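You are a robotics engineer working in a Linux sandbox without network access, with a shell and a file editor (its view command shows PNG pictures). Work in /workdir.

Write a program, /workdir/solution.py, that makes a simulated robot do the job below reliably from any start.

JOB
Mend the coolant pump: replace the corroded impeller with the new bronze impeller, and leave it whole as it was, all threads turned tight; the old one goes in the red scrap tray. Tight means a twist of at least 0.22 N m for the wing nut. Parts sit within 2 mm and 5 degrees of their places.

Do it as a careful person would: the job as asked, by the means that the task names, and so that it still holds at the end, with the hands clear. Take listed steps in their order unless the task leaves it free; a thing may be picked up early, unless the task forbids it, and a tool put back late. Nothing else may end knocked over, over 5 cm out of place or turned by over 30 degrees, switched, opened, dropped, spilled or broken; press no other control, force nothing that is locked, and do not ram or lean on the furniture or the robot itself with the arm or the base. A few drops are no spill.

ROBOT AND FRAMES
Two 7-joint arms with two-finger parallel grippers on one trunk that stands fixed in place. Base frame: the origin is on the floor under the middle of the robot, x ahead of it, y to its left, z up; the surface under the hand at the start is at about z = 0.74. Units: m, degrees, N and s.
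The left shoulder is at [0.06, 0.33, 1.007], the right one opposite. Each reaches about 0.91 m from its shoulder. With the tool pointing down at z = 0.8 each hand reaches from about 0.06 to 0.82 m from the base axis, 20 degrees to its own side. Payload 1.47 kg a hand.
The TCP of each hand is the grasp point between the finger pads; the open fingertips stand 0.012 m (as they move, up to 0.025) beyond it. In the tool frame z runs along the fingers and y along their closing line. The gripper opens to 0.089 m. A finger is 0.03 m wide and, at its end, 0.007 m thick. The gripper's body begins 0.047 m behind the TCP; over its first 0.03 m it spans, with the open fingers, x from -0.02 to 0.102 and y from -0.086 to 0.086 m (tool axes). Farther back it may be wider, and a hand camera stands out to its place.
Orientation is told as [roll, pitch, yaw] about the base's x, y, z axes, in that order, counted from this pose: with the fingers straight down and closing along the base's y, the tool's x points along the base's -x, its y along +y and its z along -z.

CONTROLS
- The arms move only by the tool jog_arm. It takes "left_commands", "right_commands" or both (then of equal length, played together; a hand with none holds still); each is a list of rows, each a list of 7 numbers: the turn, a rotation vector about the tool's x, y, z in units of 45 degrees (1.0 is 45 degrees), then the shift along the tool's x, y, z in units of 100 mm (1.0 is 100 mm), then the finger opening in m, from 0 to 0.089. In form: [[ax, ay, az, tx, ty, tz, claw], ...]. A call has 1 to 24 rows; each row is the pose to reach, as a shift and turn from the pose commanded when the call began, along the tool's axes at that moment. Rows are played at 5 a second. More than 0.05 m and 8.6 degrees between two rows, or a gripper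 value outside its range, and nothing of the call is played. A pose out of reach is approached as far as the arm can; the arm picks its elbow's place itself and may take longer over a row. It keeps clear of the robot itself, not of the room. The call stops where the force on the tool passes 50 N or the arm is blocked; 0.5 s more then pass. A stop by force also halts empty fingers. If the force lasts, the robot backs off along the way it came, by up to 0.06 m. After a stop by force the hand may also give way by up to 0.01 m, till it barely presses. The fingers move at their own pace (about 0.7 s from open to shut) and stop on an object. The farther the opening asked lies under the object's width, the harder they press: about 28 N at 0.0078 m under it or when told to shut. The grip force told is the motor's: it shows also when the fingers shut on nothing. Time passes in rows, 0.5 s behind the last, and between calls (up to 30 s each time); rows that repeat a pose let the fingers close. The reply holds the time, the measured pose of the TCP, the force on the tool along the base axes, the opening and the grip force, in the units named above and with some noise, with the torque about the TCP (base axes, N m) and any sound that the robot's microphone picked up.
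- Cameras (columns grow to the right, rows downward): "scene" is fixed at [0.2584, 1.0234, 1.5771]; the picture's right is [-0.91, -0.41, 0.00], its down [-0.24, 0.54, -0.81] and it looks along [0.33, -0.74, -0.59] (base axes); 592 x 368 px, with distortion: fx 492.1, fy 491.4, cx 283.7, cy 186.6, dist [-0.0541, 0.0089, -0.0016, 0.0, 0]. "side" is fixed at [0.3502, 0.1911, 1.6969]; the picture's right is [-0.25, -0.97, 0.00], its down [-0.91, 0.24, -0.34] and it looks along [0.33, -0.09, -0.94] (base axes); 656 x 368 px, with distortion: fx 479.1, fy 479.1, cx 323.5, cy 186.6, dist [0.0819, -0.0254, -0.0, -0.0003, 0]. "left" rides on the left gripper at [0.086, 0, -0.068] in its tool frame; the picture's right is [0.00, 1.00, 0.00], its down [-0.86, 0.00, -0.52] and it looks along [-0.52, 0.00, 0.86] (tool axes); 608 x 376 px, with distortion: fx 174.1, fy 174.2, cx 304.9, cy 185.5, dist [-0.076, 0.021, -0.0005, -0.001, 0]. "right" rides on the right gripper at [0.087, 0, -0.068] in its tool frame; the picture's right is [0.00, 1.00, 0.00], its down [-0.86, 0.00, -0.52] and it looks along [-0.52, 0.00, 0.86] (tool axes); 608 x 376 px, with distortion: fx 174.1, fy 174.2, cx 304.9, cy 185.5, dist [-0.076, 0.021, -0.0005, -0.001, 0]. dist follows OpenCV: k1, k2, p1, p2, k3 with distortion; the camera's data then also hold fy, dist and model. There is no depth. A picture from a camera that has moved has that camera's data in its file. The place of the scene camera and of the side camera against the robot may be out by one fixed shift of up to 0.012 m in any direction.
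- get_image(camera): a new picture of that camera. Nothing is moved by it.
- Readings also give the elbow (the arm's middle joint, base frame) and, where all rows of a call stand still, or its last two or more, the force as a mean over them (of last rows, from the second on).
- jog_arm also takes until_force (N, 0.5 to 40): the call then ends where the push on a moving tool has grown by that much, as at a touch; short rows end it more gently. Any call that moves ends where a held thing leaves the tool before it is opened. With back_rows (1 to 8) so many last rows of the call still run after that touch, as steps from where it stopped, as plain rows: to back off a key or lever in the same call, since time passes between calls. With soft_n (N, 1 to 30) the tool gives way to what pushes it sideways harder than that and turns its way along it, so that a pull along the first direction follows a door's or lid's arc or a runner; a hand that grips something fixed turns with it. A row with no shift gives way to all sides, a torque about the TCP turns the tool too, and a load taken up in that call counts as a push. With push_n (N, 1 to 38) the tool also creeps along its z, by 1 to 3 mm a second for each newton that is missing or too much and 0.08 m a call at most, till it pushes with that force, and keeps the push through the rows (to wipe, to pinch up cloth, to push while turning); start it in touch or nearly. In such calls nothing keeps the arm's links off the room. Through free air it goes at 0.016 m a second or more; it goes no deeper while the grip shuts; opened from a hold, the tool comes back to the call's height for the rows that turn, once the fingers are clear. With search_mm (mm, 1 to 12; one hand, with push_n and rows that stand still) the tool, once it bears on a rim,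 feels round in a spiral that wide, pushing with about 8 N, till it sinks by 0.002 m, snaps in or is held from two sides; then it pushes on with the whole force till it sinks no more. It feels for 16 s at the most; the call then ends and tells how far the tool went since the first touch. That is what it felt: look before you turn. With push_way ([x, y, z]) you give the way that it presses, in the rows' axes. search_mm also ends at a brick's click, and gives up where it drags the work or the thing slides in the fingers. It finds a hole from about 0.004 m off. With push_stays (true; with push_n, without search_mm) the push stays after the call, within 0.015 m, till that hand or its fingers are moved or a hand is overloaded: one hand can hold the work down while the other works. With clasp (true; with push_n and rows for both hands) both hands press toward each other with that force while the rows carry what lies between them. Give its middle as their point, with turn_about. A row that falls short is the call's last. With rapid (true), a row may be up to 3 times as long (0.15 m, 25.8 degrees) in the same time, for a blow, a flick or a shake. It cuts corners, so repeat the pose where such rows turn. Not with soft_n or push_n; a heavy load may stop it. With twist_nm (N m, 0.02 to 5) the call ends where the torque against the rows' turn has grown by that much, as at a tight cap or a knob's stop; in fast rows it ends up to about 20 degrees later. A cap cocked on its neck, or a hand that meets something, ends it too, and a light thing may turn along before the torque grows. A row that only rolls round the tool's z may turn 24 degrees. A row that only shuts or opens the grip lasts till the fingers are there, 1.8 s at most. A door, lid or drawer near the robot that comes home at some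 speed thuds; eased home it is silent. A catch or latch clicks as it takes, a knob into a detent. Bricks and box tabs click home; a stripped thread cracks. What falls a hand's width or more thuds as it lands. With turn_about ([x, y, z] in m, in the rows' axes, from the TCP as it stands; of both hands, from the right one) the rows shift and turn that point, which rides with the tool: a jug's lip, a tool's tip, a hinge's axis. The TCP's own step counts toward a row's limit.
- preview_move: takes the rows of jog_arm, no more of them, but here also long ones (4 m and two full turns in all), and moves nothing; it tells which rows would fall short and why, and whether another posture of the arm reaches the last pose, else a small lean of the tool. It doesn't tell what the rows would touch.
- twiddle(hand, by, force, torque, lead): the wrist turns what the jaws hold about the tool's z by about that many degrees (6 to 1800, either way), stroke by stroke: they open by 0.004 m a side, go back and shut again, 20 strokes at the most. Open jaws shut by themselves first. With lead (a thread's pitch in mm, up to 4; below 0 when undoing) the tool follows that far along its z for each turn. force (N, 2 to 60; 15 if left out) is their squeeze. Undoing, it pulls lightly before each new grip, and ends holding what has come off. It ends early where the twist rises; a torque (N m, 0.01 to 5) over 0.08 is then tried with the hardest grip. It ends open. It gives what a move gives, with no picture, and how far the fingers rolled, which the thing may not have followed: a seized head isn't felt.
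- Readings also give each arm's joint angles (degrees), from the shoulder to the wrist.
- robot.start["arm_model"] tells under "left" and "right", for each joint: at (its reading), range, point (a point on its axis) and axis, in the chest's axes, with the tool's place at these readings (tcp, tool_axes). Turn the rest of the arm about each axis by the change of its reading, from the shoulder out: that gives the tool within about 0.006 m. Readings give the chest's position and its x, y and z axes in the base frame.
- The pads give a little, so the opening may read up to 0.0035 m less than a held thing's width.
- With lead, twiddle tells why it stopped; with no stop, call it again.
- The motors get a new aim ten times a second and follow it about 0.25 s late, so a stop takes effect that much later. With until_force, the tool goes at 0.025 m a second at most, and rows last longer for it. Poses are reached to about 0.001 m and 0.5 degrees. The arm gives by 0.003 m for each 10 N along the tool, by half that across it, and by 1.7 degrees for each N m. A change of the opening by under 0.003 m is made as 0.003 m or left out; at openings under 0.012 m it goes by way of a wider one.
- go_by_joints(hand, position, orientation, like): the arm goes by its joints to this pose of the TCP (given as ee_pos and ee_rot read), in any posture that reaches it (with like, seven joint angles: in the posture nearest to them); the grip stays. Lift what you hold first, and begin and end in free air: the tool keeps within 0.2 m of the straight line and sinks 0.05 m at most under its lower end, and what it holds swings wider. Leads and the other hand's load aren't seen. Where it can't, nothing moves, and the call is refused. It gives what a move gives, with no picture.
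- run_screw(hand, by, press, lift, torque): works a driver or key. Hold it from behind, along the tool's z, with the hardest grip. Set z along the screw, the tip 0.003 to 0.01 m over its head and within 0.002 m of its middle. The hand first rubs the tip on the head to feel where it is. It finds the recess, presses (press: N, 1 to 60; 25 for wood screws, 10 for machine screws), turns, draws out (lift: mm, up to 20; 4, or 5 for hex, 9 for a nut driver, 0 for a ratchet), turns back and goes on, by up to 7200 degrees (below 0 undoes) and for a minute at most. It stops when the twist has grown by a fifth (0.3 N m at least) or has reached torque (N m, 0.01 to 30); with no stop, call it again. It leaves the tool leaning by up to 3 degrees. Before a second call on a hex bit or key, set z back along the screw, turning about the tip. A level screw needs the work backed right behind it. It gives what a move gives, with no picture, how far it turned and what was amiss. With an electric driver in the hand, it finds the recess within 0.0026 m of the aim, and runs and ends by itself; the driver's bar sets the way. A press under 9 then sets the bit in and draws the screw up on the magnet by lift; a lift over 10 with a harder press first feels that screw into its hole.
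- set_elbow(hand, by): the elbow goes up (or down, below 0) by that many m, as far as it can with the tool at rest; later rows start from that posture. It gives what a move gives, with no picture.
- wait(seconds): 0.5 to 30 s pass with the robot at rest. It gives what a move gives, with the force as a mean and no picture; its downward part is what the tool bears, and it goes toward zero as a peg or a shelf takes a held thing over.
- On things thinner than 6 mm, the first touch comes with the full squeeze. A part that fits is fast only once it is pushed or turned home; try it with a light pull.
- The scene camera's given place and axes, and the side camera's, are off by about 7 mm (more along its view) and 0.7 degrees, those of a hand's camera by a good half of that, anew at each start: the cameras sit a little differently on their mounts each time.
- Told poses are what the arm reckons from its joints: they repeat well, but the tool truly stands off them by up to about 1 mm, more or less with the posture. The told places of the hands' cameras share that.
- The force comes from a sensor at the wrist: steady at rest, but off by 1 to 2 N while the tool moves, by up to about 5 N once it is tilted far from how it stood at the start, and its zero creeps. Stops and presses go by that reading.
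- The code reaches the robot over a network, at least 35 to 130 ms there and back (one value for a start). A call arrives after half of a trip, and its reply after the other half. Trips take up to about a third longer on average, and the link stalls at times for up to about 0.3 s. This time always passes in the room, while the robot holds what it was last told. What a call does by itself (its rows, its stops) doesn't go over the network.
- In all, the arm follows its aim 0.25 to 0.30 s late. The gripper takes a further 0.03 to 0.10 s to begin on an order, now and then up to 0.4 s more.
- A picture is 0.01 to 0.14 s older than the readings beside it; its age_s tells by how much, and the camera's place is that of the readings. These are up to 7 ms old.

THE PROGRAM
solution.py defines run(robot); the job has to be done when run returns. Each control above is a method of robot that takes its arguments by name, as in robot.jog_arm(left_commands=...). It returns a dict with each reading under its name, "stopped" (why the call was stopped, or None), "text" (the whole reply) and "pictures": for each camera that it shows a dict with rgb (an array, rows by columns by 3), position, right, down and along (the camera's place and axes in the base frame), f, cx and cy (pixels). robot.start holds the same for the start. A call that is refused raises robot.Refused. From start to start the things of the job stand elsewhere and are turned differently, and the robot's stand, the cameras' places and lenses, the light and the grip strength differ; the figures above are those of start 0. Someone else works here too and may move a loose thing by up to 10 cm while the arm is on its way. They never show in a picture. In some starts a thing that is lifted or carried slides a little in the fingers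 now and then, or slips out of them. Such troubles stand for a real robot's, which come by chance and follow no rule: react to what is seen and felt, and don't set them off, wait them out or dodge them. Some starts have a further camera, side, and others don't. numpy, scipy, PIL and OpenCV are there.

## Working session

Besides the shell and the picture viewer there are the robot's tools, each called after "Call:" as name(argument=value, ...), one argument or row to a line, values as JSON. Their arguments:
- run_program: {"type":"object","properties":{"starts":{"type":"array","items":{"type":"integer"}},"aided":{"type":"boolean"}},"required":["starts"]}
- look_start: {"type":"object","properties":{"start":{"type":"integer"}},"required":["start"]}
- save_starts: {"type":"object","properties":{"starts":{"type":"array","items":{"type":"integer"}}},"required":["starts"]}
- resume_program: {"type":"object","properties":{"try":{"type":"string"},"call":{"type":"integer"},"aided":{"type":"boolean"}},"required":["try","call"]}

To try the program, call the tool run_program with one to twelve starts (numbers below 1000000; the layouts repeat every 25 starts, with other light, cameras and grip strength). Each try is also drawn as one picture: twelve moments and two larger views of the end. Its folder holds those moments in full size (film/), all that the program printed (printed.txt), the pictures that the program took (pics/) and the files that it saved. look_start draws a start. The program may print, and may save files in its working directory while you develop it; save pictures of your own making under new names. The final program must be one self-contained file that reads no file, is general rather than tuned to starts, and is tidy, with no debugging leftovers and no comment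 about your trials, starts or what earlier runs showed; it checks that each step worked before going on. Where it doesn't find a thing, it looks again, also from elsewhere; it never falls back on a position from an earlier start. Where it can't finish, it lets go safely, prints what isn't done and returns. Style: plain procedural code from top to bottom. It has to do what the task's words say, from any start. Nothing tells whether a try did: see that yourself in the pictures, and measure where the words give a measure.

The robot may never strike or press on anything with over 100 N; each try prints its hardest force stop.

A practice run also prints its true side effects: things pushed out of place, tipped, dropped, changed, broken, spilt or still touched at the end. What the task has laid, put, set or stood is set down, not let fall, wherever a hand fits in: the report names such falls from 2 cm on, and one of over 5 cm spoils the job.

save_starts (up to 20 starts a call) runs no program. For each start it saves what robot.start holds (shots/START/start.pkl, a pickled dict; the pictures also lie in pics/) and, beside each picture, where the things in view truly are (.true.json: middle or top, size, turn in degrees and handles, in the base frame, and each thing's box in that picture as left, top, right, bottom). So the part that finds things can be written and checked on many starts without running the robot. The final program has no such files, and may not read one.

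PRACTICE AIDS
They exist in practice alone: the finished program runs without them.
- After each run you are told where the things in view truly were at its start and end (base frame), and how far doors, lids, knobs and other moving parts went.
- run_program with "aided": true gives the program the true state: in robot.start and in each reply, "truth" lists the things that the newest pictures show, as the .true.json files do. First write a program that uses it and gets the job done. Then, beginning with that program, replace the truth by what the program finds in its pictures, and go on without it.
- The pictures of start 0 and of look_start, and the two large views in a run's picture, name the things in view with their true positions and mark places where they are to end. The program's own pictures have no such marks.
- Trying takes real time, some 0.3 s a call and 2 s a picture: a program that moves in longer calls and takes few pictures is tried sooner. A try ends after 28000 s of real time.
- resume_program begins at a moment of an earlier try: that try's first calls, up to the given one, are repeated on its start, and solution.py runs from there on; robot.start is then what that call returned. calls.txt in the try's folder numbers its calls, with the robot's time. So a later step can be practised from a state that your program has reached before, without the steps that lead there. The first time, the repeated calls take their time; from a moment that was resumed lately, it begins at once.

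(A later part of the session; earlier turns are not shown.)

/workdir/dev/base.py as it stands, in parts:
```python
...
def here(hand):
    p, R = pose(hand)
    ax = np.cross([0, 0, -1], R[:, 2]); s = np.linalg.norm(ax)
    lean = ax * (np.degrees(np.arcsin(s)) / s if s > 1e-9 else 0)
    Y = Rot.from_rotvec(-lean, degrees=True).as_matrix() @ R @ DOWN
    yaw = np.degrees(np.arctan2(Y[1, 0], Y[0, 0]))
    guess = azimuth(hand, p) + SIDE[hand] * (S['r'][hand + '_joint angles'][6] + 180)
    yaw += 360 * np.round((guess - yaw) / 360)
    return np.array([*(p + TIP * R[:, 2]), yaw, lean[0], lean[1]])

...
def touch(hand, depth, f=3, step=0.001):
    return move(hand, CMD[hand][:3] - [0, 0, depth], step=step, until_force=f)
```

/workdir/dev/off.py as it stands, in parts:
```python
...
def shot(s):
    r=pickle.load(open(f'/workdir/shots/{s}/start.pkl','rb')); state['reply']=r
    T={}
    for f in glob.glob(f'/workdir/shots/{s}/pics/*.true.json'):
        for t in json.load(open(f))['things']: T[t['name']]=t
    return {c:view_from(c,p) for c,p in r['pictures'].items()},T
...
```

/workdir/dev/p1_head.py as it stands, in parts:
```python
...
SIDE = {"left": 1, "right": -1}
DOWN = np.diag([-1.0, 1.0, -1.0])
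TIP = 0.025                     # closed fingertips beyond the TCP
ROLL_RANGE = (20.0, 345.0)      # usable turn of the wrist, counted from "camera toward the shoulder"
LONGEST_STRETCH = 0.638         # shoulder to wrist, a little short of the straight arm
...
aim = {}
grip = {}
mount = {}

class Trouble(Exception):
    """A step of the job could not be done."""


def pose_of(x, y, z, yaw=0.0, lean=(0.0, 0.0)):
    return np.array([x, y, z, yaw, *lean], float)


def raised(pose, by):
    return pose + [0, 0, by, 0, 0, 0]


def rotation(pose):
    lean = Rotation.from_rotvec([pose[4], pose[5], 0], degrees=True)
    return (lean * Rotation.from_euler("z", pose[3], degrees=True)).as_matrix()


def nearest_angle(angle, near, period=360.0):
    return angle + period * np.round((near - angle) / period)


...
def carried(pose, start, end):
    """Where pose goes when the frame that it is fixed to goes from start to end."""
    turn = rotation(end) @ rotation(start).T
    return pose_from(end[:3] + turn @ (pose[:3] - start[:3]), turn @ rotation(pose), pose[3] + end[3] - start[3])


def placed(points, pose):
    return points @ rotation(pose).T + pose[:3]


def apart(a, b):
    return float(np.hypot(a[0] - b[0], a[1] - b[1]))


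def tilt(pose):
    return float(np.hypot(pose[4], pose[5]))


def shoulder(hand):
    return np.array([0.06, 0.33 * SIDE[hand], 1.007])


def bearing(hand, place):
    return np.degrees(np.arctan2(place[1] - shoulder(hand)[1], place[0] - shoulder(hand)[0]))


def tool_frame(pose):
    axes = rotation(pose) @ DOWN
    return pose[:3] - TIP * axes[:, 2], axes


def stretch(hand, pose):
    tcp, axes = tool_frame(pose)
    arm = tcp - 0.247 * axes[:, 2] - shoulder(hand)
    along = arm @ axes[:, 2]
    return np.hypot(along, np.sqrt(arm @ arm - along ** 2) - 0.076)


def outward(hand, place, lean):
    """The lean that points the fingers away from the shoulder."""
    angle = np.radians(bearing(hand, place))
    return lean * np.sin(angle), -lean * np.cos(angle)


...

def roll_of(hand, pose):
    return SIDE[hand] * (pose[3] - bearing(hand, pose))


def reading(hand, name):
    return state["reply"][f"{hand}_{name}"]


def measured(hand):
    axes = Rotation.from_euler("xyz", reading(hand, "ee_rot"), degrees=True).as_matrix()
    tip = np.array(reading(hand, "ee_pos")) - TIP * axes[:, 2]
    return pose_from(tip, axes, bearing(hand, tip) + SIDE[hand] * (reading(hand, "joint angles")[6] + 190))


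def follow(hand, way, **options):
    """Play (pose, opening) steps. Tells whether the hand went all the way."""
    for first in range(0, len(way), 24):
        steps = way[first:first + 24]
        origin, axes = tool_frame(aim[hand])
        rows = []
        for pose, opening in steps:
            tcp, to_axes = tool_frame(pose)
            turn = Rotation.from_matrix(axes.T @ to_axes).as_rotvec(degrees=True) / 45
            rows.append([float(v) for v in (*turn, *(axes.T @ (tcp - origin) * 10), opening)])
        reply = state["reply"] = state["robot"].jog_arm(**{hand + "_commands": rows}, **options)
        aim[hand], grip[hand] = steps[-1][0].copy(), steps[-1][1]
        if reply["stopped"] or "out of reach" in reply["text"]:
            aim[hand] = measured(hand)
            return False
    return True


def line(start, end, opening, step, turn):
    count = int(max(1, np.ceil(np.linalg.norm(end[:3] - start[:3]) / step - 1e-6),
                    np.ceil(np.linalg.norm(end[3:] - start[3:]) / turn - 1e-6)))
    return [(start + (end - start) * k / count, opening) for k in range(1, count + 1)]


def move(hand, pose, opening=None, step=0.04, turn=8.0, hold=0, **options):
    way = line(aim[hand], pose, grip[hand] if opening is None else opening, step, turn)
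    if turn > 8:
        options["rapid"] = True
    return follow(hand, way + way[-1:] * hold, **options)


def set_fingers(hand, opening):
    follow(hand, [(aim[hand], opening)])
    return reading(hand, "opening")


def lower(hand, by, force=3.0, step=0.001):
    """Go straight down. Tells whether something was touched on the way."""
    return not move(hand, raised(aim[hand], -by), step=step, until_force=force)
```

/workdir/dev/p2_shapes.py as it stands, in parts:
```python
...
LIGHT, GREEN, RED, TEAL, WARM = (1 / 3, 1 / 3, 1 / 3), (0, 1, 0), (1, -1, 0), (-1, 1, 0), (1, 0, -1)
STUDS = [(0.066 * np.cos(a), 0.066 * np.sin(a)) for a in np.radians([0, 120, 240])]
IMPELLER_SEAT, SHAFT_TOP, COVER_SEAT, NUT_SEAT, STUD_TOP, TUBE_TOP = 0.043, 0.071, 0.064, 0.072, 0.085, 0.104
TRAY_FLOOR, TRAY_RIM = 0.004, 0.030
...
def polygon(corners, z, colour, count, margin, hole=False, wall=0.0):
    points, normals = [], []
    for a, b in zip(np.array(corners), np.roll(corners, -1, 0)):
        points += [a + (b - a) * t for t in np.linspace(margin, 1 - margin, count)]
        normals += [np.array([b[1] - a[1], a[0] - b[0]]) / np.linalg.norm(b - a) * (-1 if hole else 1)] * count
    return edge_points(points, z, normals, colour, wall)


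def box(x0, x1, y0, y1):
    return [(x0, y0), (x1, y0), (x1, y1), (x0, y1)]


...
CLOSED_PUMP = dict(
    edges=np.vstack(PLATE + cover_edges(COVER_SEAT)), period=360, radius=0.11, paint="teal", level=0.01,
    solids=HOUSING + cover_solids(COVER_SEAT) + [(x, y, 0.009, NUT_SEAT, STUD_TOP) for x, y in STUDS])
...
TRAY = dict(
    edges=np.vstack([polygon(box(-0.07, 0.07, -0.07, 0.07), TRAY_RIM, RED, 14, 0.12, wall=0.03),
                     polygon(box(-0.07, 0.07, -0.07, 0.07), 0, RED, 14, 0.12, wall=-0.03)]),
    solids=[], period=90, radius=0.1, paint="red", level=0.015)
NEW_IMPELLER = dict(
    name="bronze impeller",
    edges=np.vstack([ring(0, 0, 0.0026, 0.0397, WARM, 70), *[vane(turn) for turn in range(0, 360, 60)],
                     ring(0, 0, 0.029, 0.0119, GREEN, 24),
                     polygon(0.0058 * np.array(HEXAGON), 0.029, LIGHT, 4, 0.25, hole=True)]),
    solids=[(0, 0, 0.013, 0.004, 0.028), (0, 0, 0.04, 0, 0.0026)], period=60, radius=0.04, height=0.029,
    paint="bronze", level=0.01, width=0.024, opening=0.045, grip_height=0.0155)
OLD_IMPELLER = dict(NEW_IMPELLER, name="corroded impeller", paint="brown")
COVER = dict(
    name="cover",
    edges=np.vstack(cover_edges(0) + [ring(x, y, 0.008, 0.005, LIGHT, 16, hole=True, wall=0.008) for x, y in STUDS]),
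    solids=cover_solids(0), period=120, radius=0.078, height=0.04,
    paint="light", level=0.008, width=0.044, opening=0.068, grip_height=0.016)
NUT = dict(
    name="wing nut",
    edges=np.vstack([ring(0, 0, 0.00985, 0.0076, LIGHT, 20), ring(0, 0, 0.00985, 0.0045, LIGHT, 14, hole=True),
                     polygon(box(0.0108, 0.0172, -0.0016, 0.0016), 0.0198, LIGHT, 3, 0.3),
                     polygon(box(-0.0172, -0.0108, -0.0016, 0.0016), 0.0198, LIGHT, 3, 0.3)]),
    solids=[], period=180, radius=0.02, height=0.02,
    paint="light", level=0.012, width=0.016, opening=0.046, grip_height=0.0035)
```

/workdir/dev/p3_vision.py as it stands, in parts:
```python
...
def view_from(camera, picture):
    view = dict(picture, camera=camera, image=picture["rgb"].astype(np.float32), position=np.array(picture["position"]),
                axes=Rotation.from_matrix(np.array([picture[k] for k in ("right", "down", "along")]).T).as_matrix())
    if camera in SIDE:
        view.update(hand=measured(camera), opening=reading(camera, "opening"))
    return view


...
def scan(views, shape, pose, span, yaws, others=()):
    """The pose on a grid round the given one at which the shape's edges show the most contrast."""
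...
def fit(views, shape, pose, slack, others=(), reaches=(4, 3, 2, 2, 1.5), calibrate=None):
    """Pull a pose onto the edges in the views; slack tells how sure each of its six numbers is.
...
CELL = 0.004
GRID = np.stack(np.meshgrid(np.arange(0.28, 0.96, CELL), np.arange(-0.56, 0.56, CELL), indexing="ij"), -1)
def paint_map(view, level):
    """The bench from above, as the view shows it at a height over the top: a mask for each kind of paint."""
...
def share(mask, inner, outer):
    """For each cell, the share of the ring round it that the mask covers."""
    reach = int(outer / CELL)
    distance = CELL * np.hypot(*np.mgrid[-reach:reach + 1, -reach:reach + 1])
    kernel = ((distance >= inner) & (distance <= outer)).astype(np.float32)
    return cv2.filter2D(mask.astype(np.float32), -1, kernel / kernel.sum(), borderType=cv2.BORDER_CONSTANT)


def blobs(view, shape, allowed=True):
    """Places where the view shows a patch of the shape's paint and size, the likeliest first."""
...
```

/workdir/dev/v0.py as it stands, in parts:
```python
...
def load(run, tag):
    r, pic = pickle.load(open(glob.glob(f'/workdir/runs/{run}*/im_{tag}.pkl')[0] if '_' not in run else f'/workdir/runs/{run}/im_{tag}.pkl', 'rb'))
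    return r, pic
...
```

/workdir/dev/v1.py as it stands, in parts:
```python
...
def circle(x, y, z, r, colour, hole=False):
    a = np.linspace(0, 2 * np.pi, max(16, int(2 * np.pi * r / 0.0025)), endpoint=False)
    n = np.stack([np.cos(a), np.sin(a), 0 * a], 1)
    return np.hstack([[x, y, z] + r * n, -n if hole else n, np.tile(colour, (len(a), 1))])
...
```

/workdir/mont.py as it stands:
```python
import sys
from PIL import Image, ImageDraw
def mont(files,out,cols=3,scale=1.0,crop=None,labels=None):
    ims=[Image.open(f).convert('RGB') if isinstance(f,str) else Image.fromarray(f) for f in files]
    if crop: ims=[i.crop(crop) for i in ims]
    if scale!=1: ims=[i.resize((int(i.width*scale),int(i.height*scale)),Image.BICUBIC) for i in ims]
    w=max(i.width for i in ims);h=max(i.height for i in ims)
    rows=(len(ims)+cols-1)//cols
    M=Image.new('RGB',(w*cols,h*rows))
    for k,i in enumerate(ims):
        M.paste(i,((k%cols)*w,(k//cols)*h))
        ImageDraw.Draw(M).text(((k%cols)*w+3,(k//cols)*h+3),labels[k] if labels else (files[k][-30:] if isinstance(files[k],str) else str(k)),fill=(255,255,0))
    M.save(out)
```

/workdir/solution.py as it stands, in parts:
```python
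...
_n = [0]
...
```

```bash
cd /workdir/dev; python3 - <<'E'
s=open('p1_head.py').read()
s=s.replace('ROLL_RANGE = (20.0, 345.0) ','ROLL_RANGE = (30.0, 320.0) ')
s=s.replace('''class Trouble(Exception):
    """A step of the job could not be done."""
''','''class Mishap(Exception):
    """One attempt at a step went wrong; it can be tried again."""


class Trouble(Exception):
    """A step of the job cannot be done."""
''')
s=s.replace('''def rotation(pose):''','''def at_height(pose, z):
    return raised(pose, z - pose[2])


def rotation(pose):''')
s=s.replace('''def placed(points, pose):''','''def mounted(local, pose):
    return carried(local, np.zeros(6), pose)


def placed(points, pose):''')
a=s.index('def outward(');b=s.index('def roll_of')
s=s[:a]+'''def within_reach(hand, pose):
    """The pose with its fingers leant away from the shoulder as far as the arm needs to get there."""
    angle = np.radians(bearing(hand, pose))
    for lean in np.arange(0, 30, 0.5):
        leant = pose + [0, 0, 0, 0, lean * np.sin(angle), -lean * np.cos(angle)]
        if stretch(hand, leant) <= LONGEST_STRETCH:
            break
    return leant


def stance(hand, place, height, roll):
    return within_reach(hand, pose_of(*place[:2], height, bearing(hand, place) + SIDE[hand] * roll))


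'''+s[b:]
s=s.replace('[6] + 190','[6] + 180')
s+='''
def settle(hand):
    """In free air: give the arm its aim afresh, as a stop leaves the commanded pose slightly off, and let it rest."""
    tcp, axes = tool_frame(aim[hand])
    angles = Rotation.from_matrix(axes @ DOWN).as_euler("xyz", degrees=True)
    if hand in state["stopped"]:
        try:
            state["reply"] = state["robot"].go_by_joints(hand=hand, position=tcp.tolist(), orientation=angles.tolist(),
                                                         like=list(reading(hand, "joint angles")))
            state["stopped"].remove(hand)
        except state["robot"].Refused:
            aim[hand] = measured(hand)
    move(hand, aim[hand])

'''
s=s.replace('''            aim[hand] = measured(hand)
            return False''','''            aim[hand] = measured(hand)
            state["stopped"].add(hand)
            return False''')
open('p1_head.py','w').write(s)
E
cat > p4_handling.py <<'E'

# --------------------------------------------------------------------------------------------- handling
# A part is a dict with its shape, its last known pose and "loose" (False while the pump holds it in place).

parts = {}
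pump = {}


def obstacles(without=None):
    """Upright cylinders (x, y, radius, top) for all that stands on the bench."""
    body = [(0, 0, 0.057, COVER_SEAT), (0.025, -0.07, 0.025, 0.06), (0.025, -0.095, 0.025, 0.06),
            *[(x, y, 0.014, STUD_TOP) for x, y in STUDS], *[(x, y, 0.048, 0.014) for x, y in box(-0.04, 0.04, -0.05, 0.05)]]
    rim = polygon(box(-0.07, 0.07, -0.07, 0.07), 0, RED, 8, 0)
    things = [(body, pump[state["main"]]), ([(x, y, 0.01, TRAY_RIM) for x, y in rim[:, :2]], parts["tray"]["pose"])]
    for part in parts.values():
        if part is not without and "height" in part["shape"]:
            shape = part["shape"]
            things.append(([(0, 0, shape["radius"], 0.008), (0, 0, 0.023, shape["height"])] if shape is COVER
                           else [(0, 0, shape["radius"], shape["height"])], part["pose"]))
    return np.array([(*placed(np.array([x, y, 0]), pose)[:2], radius, pose[2] + top)
                     for solids, pose in things for x, y, radius, top in solids])


def clearance(pose, opening, solids):
    """The least gap between the gripper at a pose and the cylinders."""
    fingers = [(x, side * (opening / 2 + out), z) for x in (-0.015, 0, 0.015) for side in (1, -1)
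               for z, out in ((0, 0), (0, 0.008), (0.02, 0.015), (0.04, 0.024), (0.06, 0.034))]
    knuckles = [(x, y, 0.072) for x in (-0.025, 0, 0.025) for y in np.linspace(-0.086, 0.086, 11)]
    camera = [(x, y, 0.072) for x in np.linspace(-0.105, -0.04, 5) for y in np.linspace(-0.035, 0.035, 5)]
    points = placed(np.array(fingers + knuckles + camera), pose)[:, None]
    beside = np.linalg.norm(points[..., :2] - solids[:, :2], axis=-1) - solids[:, 2]
    return np.maximum(beside, points[..., 2] - solids[:, 3]).min()


def holds(hand, part):
    return grip[hand] == 0 and abs(reading(hand, "opening") - part["shape"]["width"]) < 0.0035


def travel(hand, pose, opening=None, part=None):
    """Go up, across and down to a pose, over all that stands in between, with the part if one is held."""
    start, solids = aim[hand], obstacles(part)
    reach, hang = (part["shape"]["radius"], part["shape"]["grip_height"]) if part else (0.0, 0.0)
    path = np.linspace(start[:2], pose[:2], 40)[:, None]
    near = np.linalg.norm(path - solids[:, :2], axis=-1).min(0) - solids[:, 2] < max(reach, 0.055) + 0.015
    height = max(start[2], pose[2], state["table"] + 0.06, *(solids[near, 3] + hang + 0.015))
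    legs = [(within_reach(hand, at_height(start, height)), None)] if height > start[2] + 0.002 else []
    legs += [(within_reach(hand, at_height(pose, height)), opening)]
    legs += [(pose, opening)] if height > pose[2] + 1e-4 else []
    for end, leg_opening in legs:
        arrived = move(hand, end, leg_opening, turn=14 if part else 22)
        if part and not holds(hand, part):
            raise Mishap(f"the {part['shape']['name']} slipped out of the fingers")
        if not arrived and state["reply"]["stopped"]:
            raise Mishap(f"the {hand} arm was stopped on its way")


def rest(hand):
    home = stance(hand, (0.3, 0.4 * SIDE[hand]), state["table"] + 0.26, 40)
    if apart(aim[hand], home) > 0.01:
        height = max(aim[hand][2], state["table"] + 0.17)
        if height > aim[hand][2]:
            move(hand, within_reach(hand, at_height(aim[hand], height)))
        move(hand, home, turn=22)


def use(hand):
    rest("left" if hand == "right" else "right")
    return hand


def recognise(view, part, within, others=()):
    """The part's pose in a view, at most so far from where it was last seen, or None."""
    shape, last = part["shape"], part["pose"]
    allowed = np.linalg.norm(GRID - last[:2], axis=-1) < within
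    rivals = [other["pose"] for other in parts.values() if other is not part and other["shape"]["edges"] is shape["edges"]]
    for rival in rivals:
        allowed &= np.linalg.norm(GRID - rival[:2], axis=-1) > shape["radius"]
    yaws = np.arange(-shape["period"] / 2, shape["period"] / 2, np.clip(0.25 / shape["radius"], 3, 10))
    for place in [last[:2], *blobs(view, shape, allowed)]:
        pose = scan([view], shape, pose_of(*place, state["table"], last[3]), max(0.016, 0.4 * shape["radius"]), yaws, others)
        pose, agreement = fit([view], shape, pose, [0.01, 0.01, shape["rise"], 5, 0.3, 0.3], others)
        if agreement > 0.55 and all(apart(pose, rival) > shape["radius"] for rival in rivals):
            return pose
    return None


def locate(hand, part, others=()):
    """Find a loose part from where the hand is, else from places round about. Tells whether it had kept its place."""
    last, table = part["pose"], state["table"]
    inward = (pump[hand][:2] + [-0.15, 0] - last[:2]) / 3
    lookouts = [((0, 0), 0.14, 30), ((0, 0), 0.14, 150), ((0, 0), 0.14, 270), (inward, 0.22, 30), (2 * inward, 0.22, 180)]
    for lookout in [None, *lookouts]:
        if lookout:
            travel(hand, stance(hand, last[:2] + lookout[0], table + lookout[1], lookout[2]))
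        settle(hand)
        pose = recognise(look(hand), part, 0.16 if not lookout or lookout[1] < 0.2 else 1.0, others)
        if pose is not None:
            part["pose"] = pose
            return not lookout and apart(pose, last) < 0.012 and abs(pose[3] - last[3]) < 15
    raise Trouble(f"the {part['shape']['name']} is nowhere to be seen")


def plan_grip(part, target, period):
    """The hand, and its poses at the part and at the target, that lean least and keep clear of all else.

    The part may arrive turned by any multiple of period. The hand only leans about its closing line, so the
    part stays upright in it.
    """
    shape, pose, solids = part["shape"], part["pose"], obstacles(part)
    best, best_cost = None, 60.0

    def tool(part_pose, yaw, pitch):
        relative = np.radians(yaw - part_pose[3])
        lean = pitch * np.sin(relative), -pitch * np.cos(relative)
        height = shape["grip_height"] + 0.015 * abs(np.sin(np.radians(pitch)))
        return mounted(pose_of(0, 0, height, yaw - part_pose[3], lean), part_pose)

    def cost(hand, tool_pose, lift):
        roll = roll_of(hand, tool_pose)
        if not ROLL_RANGE[0] - 0.5 <= roll <= ROLL_RANGE[1] + 0.5 or stretch(hand, raised(tool_pose, lift)) > LONGEST_STRETCH:
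            return np.inf
        gap = clearance(tool_pose, shape["opening"], solids)
        return 4000 * max(0, 0.006 - gap) + 300 * max(0, 0.015 - gap) + 0.01 * min(roll, 400 - roll)

    for pitch in sorted(np.arange(-20, 21, 2), key=abs):
        for hand in SIDE:
            base = abs(pitch) + (0 if hand == state["main"] else shape["other_hand"])
            if base >= best_cost:
                continue
            rolls = np.arange(ROLL_RANGE[0], ROLL_RANGE[1] + 1, 10)
            yaws = bearing(hand, pose) + SIDE[hand] * rolls if shape is not NUT else pose[3] + np.arange(-900, 901, 180)
            for yaw in yaws:
                start = tool(pose, yaw, pitch)
                start_cost = base + cost(hand, start, 0.04)
                if start_cost >= best_cost:
                    continue
                for roll in rolls:
                    turn = nearest_angle(target[3] - pose[3], bearing(hand, target) + SIDE[hand] * roll - yaw, period)
                    end = tool(pose_of(*target[:3], pose[3] + turn, target[4:]), yaw + turn, pitch)
                    total = start_cost + cost(hand, end, 0.035)
                    if total < best_cost:
                        best, best_cost = (hand, start, end), total
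    return best


def pick_up(part, target, period):
    """Grip a part and lift it clear. Returns the hand and the target, turned as the plan has it."""
    shape = part["shape"]
    for _ in range(6):
        plan = plan_grip(part, target, period)
        if not plan:
            raise Trouble(f"the {shape['name']} cannot be gripped where it lies")
        hand, start, end = plan
        planned = part["pose"]
        travel(use(hand), within_reach(hand, at_height(start, planned[2] + shape["height"] + 0.02)), shape["opening"])
        if not part["loose"]:
            settle(hand)
            break
        if locate(hand, part):
            break
    else:
        raise Mishap(f"the {shape['name']} does not stay in one place")
    shift = part["pose"] - planned
    start = start + [*shift[:3], shift[3] if shape is NUT else 0, 0, 0]
    move(hand, at_height(start, part["pose"][2] + shape["height"] + 0.008))
    if not move(hand, start, step=0.005, until_force=6) and aim[hand][2] > start[2] + 0.003:
        raise Mishap(f"the fingers met something beside the {shape['name']}")
    set_fingers(hand, 0.0)
    if not holds(hand, part):
        raise Mishap(f"the grip missed the {shape['name']}")
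    part["in_hand"] = carried(part["pose"], measured(hand), np.zeros(6)) * [1, 0, 1, 1, 1, 1]
    state["held"] = hand, part
    if not part["loose"]:
        if not move(hand, raised(start, shape["draw"]), step=0.003, until_force=15) and holds(hand, part):
            raise Stuck(f"the {shape['name']} does not come off")
    part["loose"] = True
    move(hand, raised(start, 0.035))
    if not holds(hand, part):
        raise Mishap(f"the {shape['name']} slipped out of the fingers")
    return hand, pose_of(*target[:3], nearest_angle(target[3], part["pose"][3] + end[3] - start[3], period), target[4:])


def tool_for(part, target):
    """The pose of the hand that puts the held part at the target."""
    return carried(np.zeros(6), part["in_hand"], target)


def check_grip(hand, part):
    """Look how the held part lies in the fingers now. Returns the view."""
    shape = part["shape"]
    settle(hand)
    if not holds(hand, part):
        raise Mishap(f"the {shape['name']} slipped out of the fingers")
    view = look(hand)
    expected = mounted(part["in_hand"], view["hand"])
    pose, agreement = fit([view], shape, expected, [0.003, 0.003, 0.003, 4, 4, 4], reaches=shape["reaches"])
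    slid = np.linalg.norm(pose[:3] - expected[:3]) > shape["doubt"] or np.linalg.norm(pose[4:] - expected[4:]) > 2500 * shape["doubt"]
    if slid and agreement > 0.45:
        part["in_hand"] = carried(pose, view["hand"], np.zeros(6))
    return view


def release(hand, part):
    """Open the fingers and draw them back. The part stays where the hand has it."""
    part["pose"] = mounted(part["in_hand"], measured(hand))
    set_fingers(hand, part["shape"]["opening"])
    state["held"] = None
    move(hand, within_reach(hand, at_height(aim[hand], part["pose"][2] + part["shape"]["height"] + 0.02)))


def set_down(hand, part, target):
    """From close above, lower the held part until it bears on the level place at target, and let go."""
    move(hand, tool_for(part, raised(target, 0.01)), step=0.015)
    touched = lower(hand, 0.018)
    if not holds(hand, part):
        raise Mishap(f"the {part['shape']['name']} slipped out of the fingers")
    if not touched or mounted(part["in_hand"], measured(hand))[2] > target[2] + 0.006:
        raise Mishap(f"the {part['shape']['name']} found no level footing")
    release(hand, part)


def free_spot(part, hand):
    """A bare piece of bench near the pump where the hand can set the part down."""
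    shape, centre = part["shape"], pump[hand]
    room = cv2.distanceTransform(np.pad(state["bare"], 1).astype(np.uint8), cv2.DIST_L2, 5)[1:-1, 1:-1] * CELL
    for x, y, radius, top in obstacles(part):
        tall = 0.03 if top > state["table"] + 0.05 else 0.0
        room = np.minimum(room, np.linalg.norm(GRID - [x, y], axis=-1) - radius - tall)
    lack = np.maximum(0, max(shape["radius"], 0.035) + 0.025 - room)
    span = np.linalg.norm(GRID - shoulder(hand)[:2], axis=-1)
    cost = 30 * lack + np.linalg.norm(GRID - centre[:2], axis=-1) + 2 * np.maximum(0, GRID[..., 0] - centre[0] + 0.1)
    cost += 10 * (np.maximum(0, span - 0.64) + np.maximum(0, 0.36 - span))
    return pose_of(*GRID[np.unravel_index(cost.argmin(), cost.shape)], state["table"], part["pose"][3])


def recover():
    """After a mishap: set down what is still held, open the fingers and get them clear."""
    if state["held"]:
        hand, part = state["held"]
        if holds(hand, part) and part["loose"]:
            spot = free_spot(part, hand)
            spot[3] = nearest_angle(spot[3], mounted(part["in_hand"], aim[hand])[3], 1)
            travel(hand, within_reach(hand, tool_for(part, raised(spot, 0.025))), part=part)
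            lower(hand, 0.05, step=0.002)
            release(hand, part)
        elif part["loose"]:
            part["pose"] = pose_of(*aim[hand][:2], state["table"], part["pose"][3])
        state["held"] = None
    for hand in SIDE:
        if aim[hand][2] < state["table"] + 0.12:
            set_fingers(hand, min(0.089, max(reading(hand, "opening") + 0.012, 0.046)))
            move(hand, within_reach(hand, at_height(aim[hand], state["table"] + 0.13)), step=0.02)


def persist(step, *arguments):
    """Carry out a step, beginning it again after a mishap."""
    for _ in range(6):
        try:
            return step(*arguments)
        except Mishap as mishap:
            print(f"{mishap}; trying again")
            recover()
    raise Trouble("too many attempts went wrong")


def push_home(hand, part, seat, entry):
    """Lower the held part over what it fits on, from entry above its seat, until it sits there."""
    for x, y in [(0, 0), (0, 0), (0.001, 0), (0, 0.001), (-0.001, 0), (0, -0.001)]:
        hover = raised(seat, entry + 0.005) + [x, y, 0, 0, 0, 0]
        if (x, y) == (0, 0):
            check_grip(hand, part)
        move(hand, tool_for(part, hover), step=0.01)
        lower(hand, entry + 0.009, force=6, step=0.0015)
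        if not holds(hand, part):
            raise Mishap(f"the {part['shape']['name']} slipped out of the fingers")
        if mounted(part["in_hand"], measured(hand))[2] < seat[2] + 0.0035:
            return
        move(hand, at_height(aim[hand], tool_for(part, hover)[2]), step=0.005)
        settle(hand)
    raise Mishap(f"the {part['shape']['name']} does not go home")

E
cat > p5_job.py <<'E'

# ------------------------------------------------------------------------------------------------- nuts
# The fingers stand a little apart on both sides of the hub and push the wings round like a fork.

FORK, WING_LAG, STROKE_RANGE = 0.021, 30.0, (45.0, 305.0)
THREAD = 0.0075                 # how far a nut rises before it is loose
HALF_TURNS = 13


def stud_pose(hand, nut, height):
    return mounted(pose_of(*nut["stud"], height, np.degrees(np.arctan2(nut["stud"][1], nut["stud"][0]))), pump[hand])


def fork_pose(hand, nut, yaw):
    pose = within_reach(hand, stud_pose(hand, nut, NUT_SEAT + 0.02) * [1, 1, 1, 0, 0, 0])
    pose[2:4] = pose[2] - 0.007 + 0.02 * np.sin(np.radians(tilt(pose))), yaw
    pose[:3] -= 0.008 * rotation(pose)[:, 2]
    return pose


def stroke_start(hand, nut, way):
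    """The yaw along the wings from which the wrist can turn farthest that way, and the yaw where it must stop."""
    first, last = sorted(bearing(hand, nut["pose"]) + SIDE[hand] * np.array(STROKE_RANGE), reverse=way < 0)
    start = nearest_angle(nut["pose"][3], first + 90 * way, 180)
    return start, last


def straddle(hand, nut, way):
    pose = fork_pose(hand, nut, stroke_start(hand, nut, way)[0])
    travel(hand, within_reach(hand, raised(pose, 0.032)), NUT["opening"])
    settle(hand)
    if not move(hand, pose, step=0.006, until_force=6) and aim[hand][2] > pose[2] + 0.003:
        raise Mishap("the fingers met something beside a wing nut")


def spin(hand, nut, angle, twist, pace=23.0):
    """Turn a straddled nut (anticlockwise above 0), stroke by stroke. Tells whether the twist stopped it."""
    way, goal = int(np.sign(angle)), nut["pose"][3] + angle
    while way * (goal - nut["pose"][3]) > 3:
        start, limit = stroke_start(hand, nut, way)
        by = way * min(way * (goal - nut["pose"][3]), way * (limit - start) - WING_LAG, 180)
        begin, end = fork_pose(hand, nut, start), fork_pose(hand, nut, start + by + way * WING_LAG)
        steps = [(aim[hand], NUT["opening"])] + line(aim[hand], begin, NUT["opening"], 0.04, 23.0)
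        steps += [(begin, FORK)] + line(begin, end, FORK, 0.04, pace)
        done = follow(hand, steps, rapid=True, twist_nm=twist)
        nut["pose"][3] += way * np.clip(way * (aim[hand][3] - start) - WING_LAG, 0, 180) * (grip[hand] == FORK)
        if not done:
            return True
    return False


def let_go_of_wings(hand, way):
    back = aim[hand] - [0, 0, 0, way * 15, 0, 0]
    follow(hand, line(aim[hand], back, grip[hand], 0.04, 8.0) + [(back, NUT["opening"])])


def read_nut(views, hand, nut):
    """Where a nut sits on its stud and how its wings stand. Tells whether it is there at all."""
    cover = [(COVER, raised(pump[hand], COVER_SEAT))]
    tries = [scan(views, NUT, stud_pose(hand, nut, NUT_SEAT + rise), 0, np.arange(0, 180, 5), cover)
             for rise in (0, THREAD / 2, THREAD)]
    pose, agreement = max((fit(views, NUT, pose, [0.0004, 0.0004, 0.002, 5, 0.3, 0.3], cover, (2, 1.5, 1.5)) for pose in tries),
                          key=lambda result: result[1])
    nut["pose"] = pose_of(*stud_pose(hand, nut, 0)[:2], *pose[2:4])
    return agreement > 0.4


def inspect_nut(hand, nut):
    views, stud = [], stud_pose(hand, nut, TUBE_TOP + 0.012)
    for roll in (60, 175, 290):
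        travel(hand, stance(hand, stud, stud[2], roll), 0.06)
        settle(hand)
        views.append(look(hand))
    return read_nut(views, hand, nut)


def remove_nut(nut):
    hand = use(state["main"])
    if not nut["loose"]:
        if nut.get("tried") and not inspect_nut(hand, nut):
            nut["loose"] = True
    if not nut["loose"]:
        half_turns = 3 if nut.get("tried") else HALF_TURNS
        nut["tried"] = True
        straddle(hand, nut, 1)
        lined_up = (bearing(hand, nut["pose"]) + SIDE[hand] * 40 - nut["pose"][3]) % 180
        if spin(hand, nut, 180 * (half_turns - (lined_up > 120)) + lined_up, 1.2):
            let_go_of_wings(hand, 1)
            raise Mishap("a wing nut turns too hard")
        let_go_of_wings(hand, 1)
        nut["pose"][2] = pump[hand][2] + NUT_SEAT + THREAD
    park(nut, 10)


def park(part, period):
    hand, spot = pick_up(part, free_spot(part, state["main"]), period)
    travel(hand, tool_for(part, raised(spot, 0.025)), part=part)
    check_grip(hand, part)
    set_down(hand, part, spot)


def refit_nut(nut):
    hand, seat = pick_up(nut, stud_pose(state["main"], nut, NUT_SEAT + THREAD), 10)
    seat[:3] = stud_pose(hand, nut, NUT_SEAT + THREAD)[:3]
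    entry = STUD_TOP - NUT_SEAT - THREAD
    travel(hand, tool_for(nut, raised(seat, entry + 0.006)), part=nut)
    push_home(hand, nut, seat, entry)
    release(hand, nut)
    nut["pose"], nut["loose"] = pose_of(*seat[:3], nut["pose"][3]), False
    hand = use(state["main"])
    straddle(hand, nut, -1)
    snug = spin(hand, nut, -180 * (HALF_TURNS + 3), 0.07)
    let_go_of_wings(hand, -1)
    if not snug:
        raise Mishap("a wing nut does not take its thread")
    nut["pose"][2] = pump[hand][2] + NUT_SEAT


# -------------------------------------------------------------------------------------------------- job


def first_sight(views, shape, hand_for):
    """A rough place for a thing, from the views or else from lookouts over the bench."""
    for view in views:
        for place in blobs(view, shape)[:1]:
            yield place
    for place in ((0.5, 0.1), (0.5, -0.1), (0.5, 0.3), (0.5, -0.3)):
        hand = use(hand_for(place))
        move(hand, stance(hand, place, state["table"] + 0.28, 30), turn=22, hold=1)
        yield from blobs(look(hand), shape)[:2]


def hand_on_side(place):
    return "left" if place[1] > 0 else "right"


def find_pump(views):
    for place in first_sight(views, CLOSED_PUMP, hand_on_side):
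        hand = use(hand_on_side(place))
        move(hand, stance(hand, place - [0.03, 0], state["table"] + 0.2, 30), 0.06, turn=22, hold=1)
        view = look(hand)
        for spot in blobs(view, CLOSED_PUMP, np.linalg.norm(GRID - place, axis=-1) < 0.1):
            pose = scan([view], CLOSED_PUMP, pose_of(*spot, state["table"]), 0.036, np.arange(-180, 180, 3))
            pose, agreement = fit([view], CLOSED_PUMP, pose, [0.01, 0.01, 0.008, 3, 0.3, 0.3], reaches=(6, 4, 3, 2, 2, 1.5))
            if agreement > 0.55:
                return pose
    raise Trouble("the pump is nowhere to be seen")


def survey_pump(hand, pose):
    """Measure the pump and the mount of the hand's camera from four sides, and the height by touch."""
    use(hand)
    move(hand, stance(hand, pose, max(aim[hand][2], pose[2] + 0.16), 300), 0.06, turn=22)
    views = []
    for roll in (300, 210, 120, 30):
        move(hand, stance(hand, pose, pose[2] + TUBE_TOP + 0.022, roll), turn=22, hold=2)
        views.append(look(hand))
    mount[hand] = np.zeros(6)
    pose, _ = fit(views, CLOSED_PUMP, pose, [0.01, 0.01, 0.008, 3, 0.15, 0.15], reaches=(8, 8, 5, 3, 2), calibrate=hand)
    start = stance(hand, pose, pose[2] + TUBE_TOP + 0.012, 30)
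    move(hand, start, 0.03)
    if not lower(hand, 0.026):
        raise Trouble("the pump is not where the camera shows it")
    pose[2] = aim[hand][2] - TUBE_TOP - 0.012 * np.sin(np.radians(tilt(start)))
    move(hand, raised(start, 0.01))
    pose, agreement = fit(views, CLOSED_PUMP, pose, [0.003, 0.003, 0.0002, 1, 0.1, 0.1], reaches=(8, 5, 3, 2, 2, 1.5), calibrate=hand)
    if agreement < 0.55:
        raise Trouble("the pump does not look as expected")
    pump[hand], state["table"] = pose * [1, 1, 1, 1, 0, 0], pose[2]
    return views


def survey():
    views = [view_from(camera, state["reply"]["pictures"][camera])
             for camera in ("left", "right", "side", "scene") if camera in state["reply"]["pictures"]]
    pose = find_pump(views)
    main = state["main"] = hand_on_side(pose)
    survey_pump("left" if main == "right" else "right", pose)
    close_views = survey_pump(main, pose)
    state["bare"] = np.any([paint_map(view, 0)["bench"] for view in views + close_views], 0) & (GRID[..., 0] > 0.33)
    state["bare"] = share(state["bare"], 0, 0.009) > 0.7
    for number, stud in enumerate(STUDS):
        nut = parts[number] = dict(shape=NUT, stud=stud, loose=False)
        if not read_nut(close_views, main, nut):
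            nut["tried"] = True
    parts["cover"] = dict(shape=COVER, pose=raised(pump[main], COVER_SEAT), loose=False)
    parts["old"] = dict(shape=OLD_IMPELLER, pose=raised(pump[main], IMPELLER_SEAT), loose=False)
    for name, shape in (("tray", TRAY), ("new", NEW_IMPELLER)):
        away = np.linalg.norm(GRID - pose[:2], axis=-1) > 0.1
        places = [place for view in views + close_views for place in blobs(view, shape, away)[:1]]
        place = min(places, key=lambda a: sum(apart(a, b) for b in places)) if places else pose[:2] - [0.15, 0]
        part = parts[name] = dict(shape=shape, pose=pose_of(*place, state["table"]), loose=True)
        for view in close_views + views[:2]:
            found = recognise(view, part, 0.06)
            if found is not None:
                part["pose"] = found
                break


def scrap_old_impeller():
    old, tray = parts["old"], parts["tray"]
    hand, target = pick_up(old, raised(tray["pose"], TRAY_FLOOR), 10)
    for _ in range(5):
        target[:3] = *tray["pose"][:2], state["table"] + TRAY_FLOOR
        travel(hand, within_reach(hand, tool_for(old, raised(target, TRAY_RIM + 0.015))), part=old)
        view = check_grip(hand, old)
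        found = recognise(view, tray, 0.16, [(OLD_IMPELLER, mounted(old["in_hand"], view["hand"]))])
        if found is None:
            raise Mishap("the tray is out of sight")
        tray["pose"] = found
        if apart(found, target) < 0.012:
            break
    else:
        raise Mishap("the tray does not stay in one place")
    target[:2] = tray["pose"][:2]
    set_down(hand, old, target)


def fit_into_pump(part, height, entry, period):
    seat = raised(pump[state["main"]], height)
    hand, seat = pick_up(part, seat, period)
    seat = pose_of(*raised(pump[hand], height)[:3], nearest_angle(pump[hand][3], seat[3], period))
    travel(hand, tool_for(part, raised(seat, entry + 0.008)), part=part)
    push_home(hand, part, seat, entry)
    release(hand, part)
    settle(hand)
    pose, agreement = fit([look(hand)], part["shape"], seat, [0.002, 0.002, 0.002, 3, 3, 3])
    part["pose"], part["loose"] = pose, False
    if agreement < 0.45 or np.linalg.norm(pose[:3] - seat[:3]) > 0.002 or tilt(pose) > 2:
        raise Mishap(f"the {part['shape']['name']} does not sit right")
    part["pose"] = seat


def run(robot):
    state.update(robot=robot, reply=robot.start, table=0.74, held=None, stopped=set(SIDE))
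    for hand in SIDE:
        aim[hand], grip[hand] = measured(hand), 0.089
    try:
        survey()
        nuts = [parts[number] for number in range(3)]
        for nut in nuts:
            persist(remove_nut, nut)
        persist(park, parts["cover"], 10)
        persist(scrap_old_impeller)
        persist(fit_into_pump, parts["new"], IMPELLER_SEAT, SHAFT_TOP - IMPELLER_SEAT, 60)
        persist(fit_into_pump, parts["cover"], COVER_SEAT, STUD_TOP - COVER_SEAT, 360)
        for nut in nuts:
            persist(refit_nut, nut)
        tighten(nuts)
    except Trouble as trouble:
        print("Not done:", trouble)
        recover()
    for hand in SIDE:
        rest(hand)
E
python3 - <<'E'
s=open('p2_shapes.py').read()
s=s.replace('''    solids=[], period=90, radius=0.1, paint="red", level=0.015)''','''    name="scrap tray", solids=[], period=90, radius=0.1, paint="red", level=0.015, rise=0.002)''')
s=s.replace('width=0.024, opening=0.045, grip_height=0.0155)','width=0.024, opening=0.045, grip_height=0.016,\n    rise=0.001, draw=0.03, doubt=0.0003, reaches=(6, 4, 3, 2, 2, 1.5), other_hand=3)')
s=s.replace('width=0.044, opening=0.068, grip_height=0.016)','width=0.044, opening=0.068, grip_height=0.016,\n    rise=0.001, draw=0.024, doubt=0.0003, reaches=(8, 5, 3, 2, 2, 1.5), other_hand=10)')
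s=s.replace('width=0.016, opening=0.046, grip_height=0.0035)','width=0.016, opening=0.046, grip_height=0.0035,\n    rise=0.0005, draw=0.009, doubt=0.0017, reaches=(3, 2, 2, 1.5), other_hand=15)')
s=s.replace('name="corroded impeller", paint="brown")','name="corroded impeller", paint="brown", rise=0.004)')
open('p2_shapes.py','w').write(s)
s=open('p4_handling.py').read()
s=s.replace('raise Stuck(','raise Mishap(')
open('p4_handling.py','w').write(s)
E
cat > dbg.py <<'E'

import pickle, traceback, time as _time
np.set_printoptions(precision=4, suppress=True, linewidth=200)
def mm(p): return 'None' if p is None else '[%.1f %.1f %.1f|%.1f %.1f %.1f]' % (*(np.array(p[:3]) * 1000), *p[3:6])
_log = open('log.txt', 'w')
def L(*a):
    _log.write('%6.1f #%d ' % (state['reply']['t'], _calls[0]) + ' '.join(str(x) for x in a) + '\n'); _log.flush()
_calls = [0]; _n = [0]
class _Robot:
    def __init__(s, r): s.r = r
    def __getattr__(s, k):
        f = getattr(s.r, k)
        if k in ('start', 'Refused'): return f
        def g(**kw):
            r = f(**kw); _calls[0] += 1
            if r.get('truth'): state['truth'] = r['truth']
            ex = [l[:130] for l in r.get('text', '').split('\n') if l and not l.startswith(('t:', 'left_', 'right_', 'chest', 'left joints allow', 'right joints allow')) and 'changed by as much' not in l]
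            if ex and k != 'get_image': L('   !!', k, ex)
            return r
        return g
def show(hand, tag=''):
    r = state['reply']; q = measured(hand)
    L(tag, hand[0], mm(q), 'F', r[hand+'_force'], 'T', r[hand+'_ft_torque'], 'o', r[hand+'_opening'], r[hand+'_gripper_force'])
_look = look
def look(camera):
    v = _look(camera)
    pickle.dump(({k: x for k, x in v.items() if k != 'image'}, dict(mount), state.get('truth'), {k: dict(p, shape=p['shape']['name']) for k, p in parts.items()}, dict(pump), state['table']), open('im_%03d.pkl' % _n[0], 'wb'))
    L('   look', _n[0], camera); _n[0] += 1
    return v
def tr(name, near=None):
    T = [t for t in state.get('truth', []) if t['name'] == name]
    if near is not None: T = sorted(T, key=lambda t: apart(t['centre'], near))[:1]
    return [(t['centre'], t['yaw'], t['tilt']) for t in T]
def _trp(part):
    n = part['shape']['name']; return tr({'cover': 'pump cover', 'scrap tray': 'red scrap tray'}.get(n, n), part.get('pose') if not state.get('held') or state['held'][1] is not part else aim[state['held'][0]]) or ''
def _wrap(name, after, before=None):
    if name not in globals(): return
    f = globals()[name]
    def g(*a, **k):
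        b = before(*a, **k) if before else None
        r = f(*a, **k); after(r, b, *a, **k); return r
    globals()[name] = g
_wrap('fit', lambda r, b, views, shape, pose, *a, **k: L('     fit', shape.get('name', 'pump'), mm(r[0]), 'd', np.round((r[0] - pose)[:3] * 1000, 1), 'q %.2f' % r[1], mount[k['calibrate']] if k.get('calibrate') else ''))
_wrap('plan_grip', lambda r, b, part, *a: L('  plan', part['shape']['name'], mm(part['pose']), r and (r[0], mm(r[1]), mm(r[2])), 'cpu %.1f' % (_time.process_time() - b)), lambda *a: _time.process_time())
_wrap('lower', lambda r, b, hand, *a, **k: show(hand, '  lower %s sank %.1f' % (r, (b - aim[hand][2]) * 1000)), lambda hand, *a, **k: aim[hand][2])
_wrap('set_fingers', lambda r, b, hand, o: show(hand, '  fingers %.3f' % o))
_wrap('check_grip', lambda r, b, hand, part, *a: L('  grip', mm(b), '->', mm(part['in_hand']), _trp(part)), lambda hand, part, *a: part['in_hand'].copy())
_wrap('release', lambda r, b, hand, part: L('  released', part['shape']['name'], mm(part['pose']), _trp(part)))
_wrap('spin', lambda r, b, hand, nut, angle, *a, **k: (L('  spin', round(angle), a, '->', r, 'turned %.0f' % (nut['pose'][3] - b), 'wing %.0f' % ((nut['pose'][3] + 90) % 180 - 90), _trp(nut)), show(hand, '     ')), lambda hand, nut, *a, **k: nut['pose'][3])
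_wrap('recover', lambda r, b: None, lambda: L('RECOVER', traceback.format_exc().strip().split('\n')[-1], [(t['name'], t['centre'], t['tilt']) for t in state.get('truth', []) if 'centre' in t and t['name'] != 'leaflet']))
def _save(tag):
    pickle.dump(dict(parts={k: dict(p, shape=p['shape']['name']) for k, p in parts.items()}, pump=dict(pump), mount=dict(mount), aim=dict(aim), grip=dict(grip), calls=_calls[0],
        state={k: v for k, v in state.items() if k not in ('robot', 'reply', 'held', 'truth')}), open('st_%d.pkl' % _calls[0], 'wb'))
_wrap('persist', lambda *a: None, lambda step, *a: (L('STEP', step.__name__), _save(step.__name__)))
def restore(robot, path):
    d = pickle.load(open(path, 'rb')) if isinstance(path, str) else pickle.loads(path)
    shapes = {s['name']: s for s in (NUT, COVER, OLD_IMPELLER, NEW_IMPELLER, TRAY)}
    parts.update({k: dict(p, shape=shapes[p['shape']]) for k, p in d['parts'].items()}); pump.update(d['pump']); mount.update(d['mount']); aim.update(d['aim']); grip.update(d['grip'])
    state.update(d['state'], robot=_Robot(robot), reply=robot.start, held=None); _calls[0] = d['calls']
if 'run' in globals():
    _run = run
    def run(robot):
        state['truth'] = robot.start.get('truth') or []
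        _run(_Robot(robot))
E
cat > e13.py <<'E'
def tighten(nuts):
    L('STEP tighten'); _save('tighten')
    hand = use(state['main'])
    for goal in (0.15, 0.32):
        for nut in nuts:
            straddle(hand, nut, -1); out = []
            start, limit = stroke_start(hand, nut, -1); set_fingers(hand, FORK)
            move(hand, fork_pose(hand, nut, start - 20))
            for k in range(40):
                move(hand, fork_pose(hand, nut, aim[hand][3] - 4), hold=1)
                T = reading(hand, 'ft_torque')[2]; out.append('%d:%.2f' % (start - aim[hand][3], T))
                if T > goal or aim[hand][3] < limit - 10: break
            L('curve', ' '.join(out), _trp(nut), tr('pump cover'))
            nut['pose'][3] = aim[hand][3] + WING_LAG
            let_go_of_wings(hand, -1)
E
cat > mk.sh <<'E'
#!/bin/bash
cd /workdir/dev; cat p1_head.py p2_shapes.py p3_vision.py p4_handling.py p5_job.py dbg.py "$@" > ../solution.py; python3 -m py_compile ../solution.py; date
E
chmod +x mk.sh
cat >> off.py <<'E'
def im(run,n):
    d=pickle.load(open(glob.glob(f'/workdir/runs/{run}*/im_{n:03d}.pkl')[0] if '_' not in run else f'/workdir/runs/{run}/im_{n:03d}.pkl','rb'))
    v=d[0]; v['image']=v['rgb'].astype(np.float32); mount.update(d[1]); v['truth']=d[2]
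    if len(d)>3:
        shapes = {s['name']: s for s in (NUT, COVER, OLD_IMPELLER, NEW_IMPELLER, TRAY)}
        parts.clear(); parts.update({k: dict(p, shape=shapes[p['shape']]) for k, p in d[3].items()}); pump.update(d[4]); state['table']=d[5]
    return v
def mm(p): return 'None' if p is None else '[%.1f %.1f %.1f|%.1f %.1f %.1f]' % (*(np.array(p[:3]) * 1000), *p[3:6])
E
cat > t.py <<'E'
from off import *
ims=[]
for s in range(25):
    V,T=shot(s); parts.clear()
    c=np.array(T['pump cover']['centre'][:2])-[0.0115,0]; P=pose_of(*c,0.74); main=state['main']=hand_on_side(c)
    pump.update(left=P,right=P)
    state["bare"] = np.any([paint_map(view, 0)["bench"] for view in V.values()], 0) & (GRID[..., 0] > 0.33)
    state["bare"] = share(state["bare"], 0, 0.009) > 0.7
    for k in range(3):
        parts[k]=dict(shape=NUT,stud=STUDS[k],loose=False); n=stud_pose(main,parts[k],NUT_SEAT+THREAD); n[3]=bearing(main,n)+SIDE[main]*40; parts[k]['pose']=n
    parts["cover"] = dict(shape=COVER, pose=raised(P, COVER_SEAT), loose=False)
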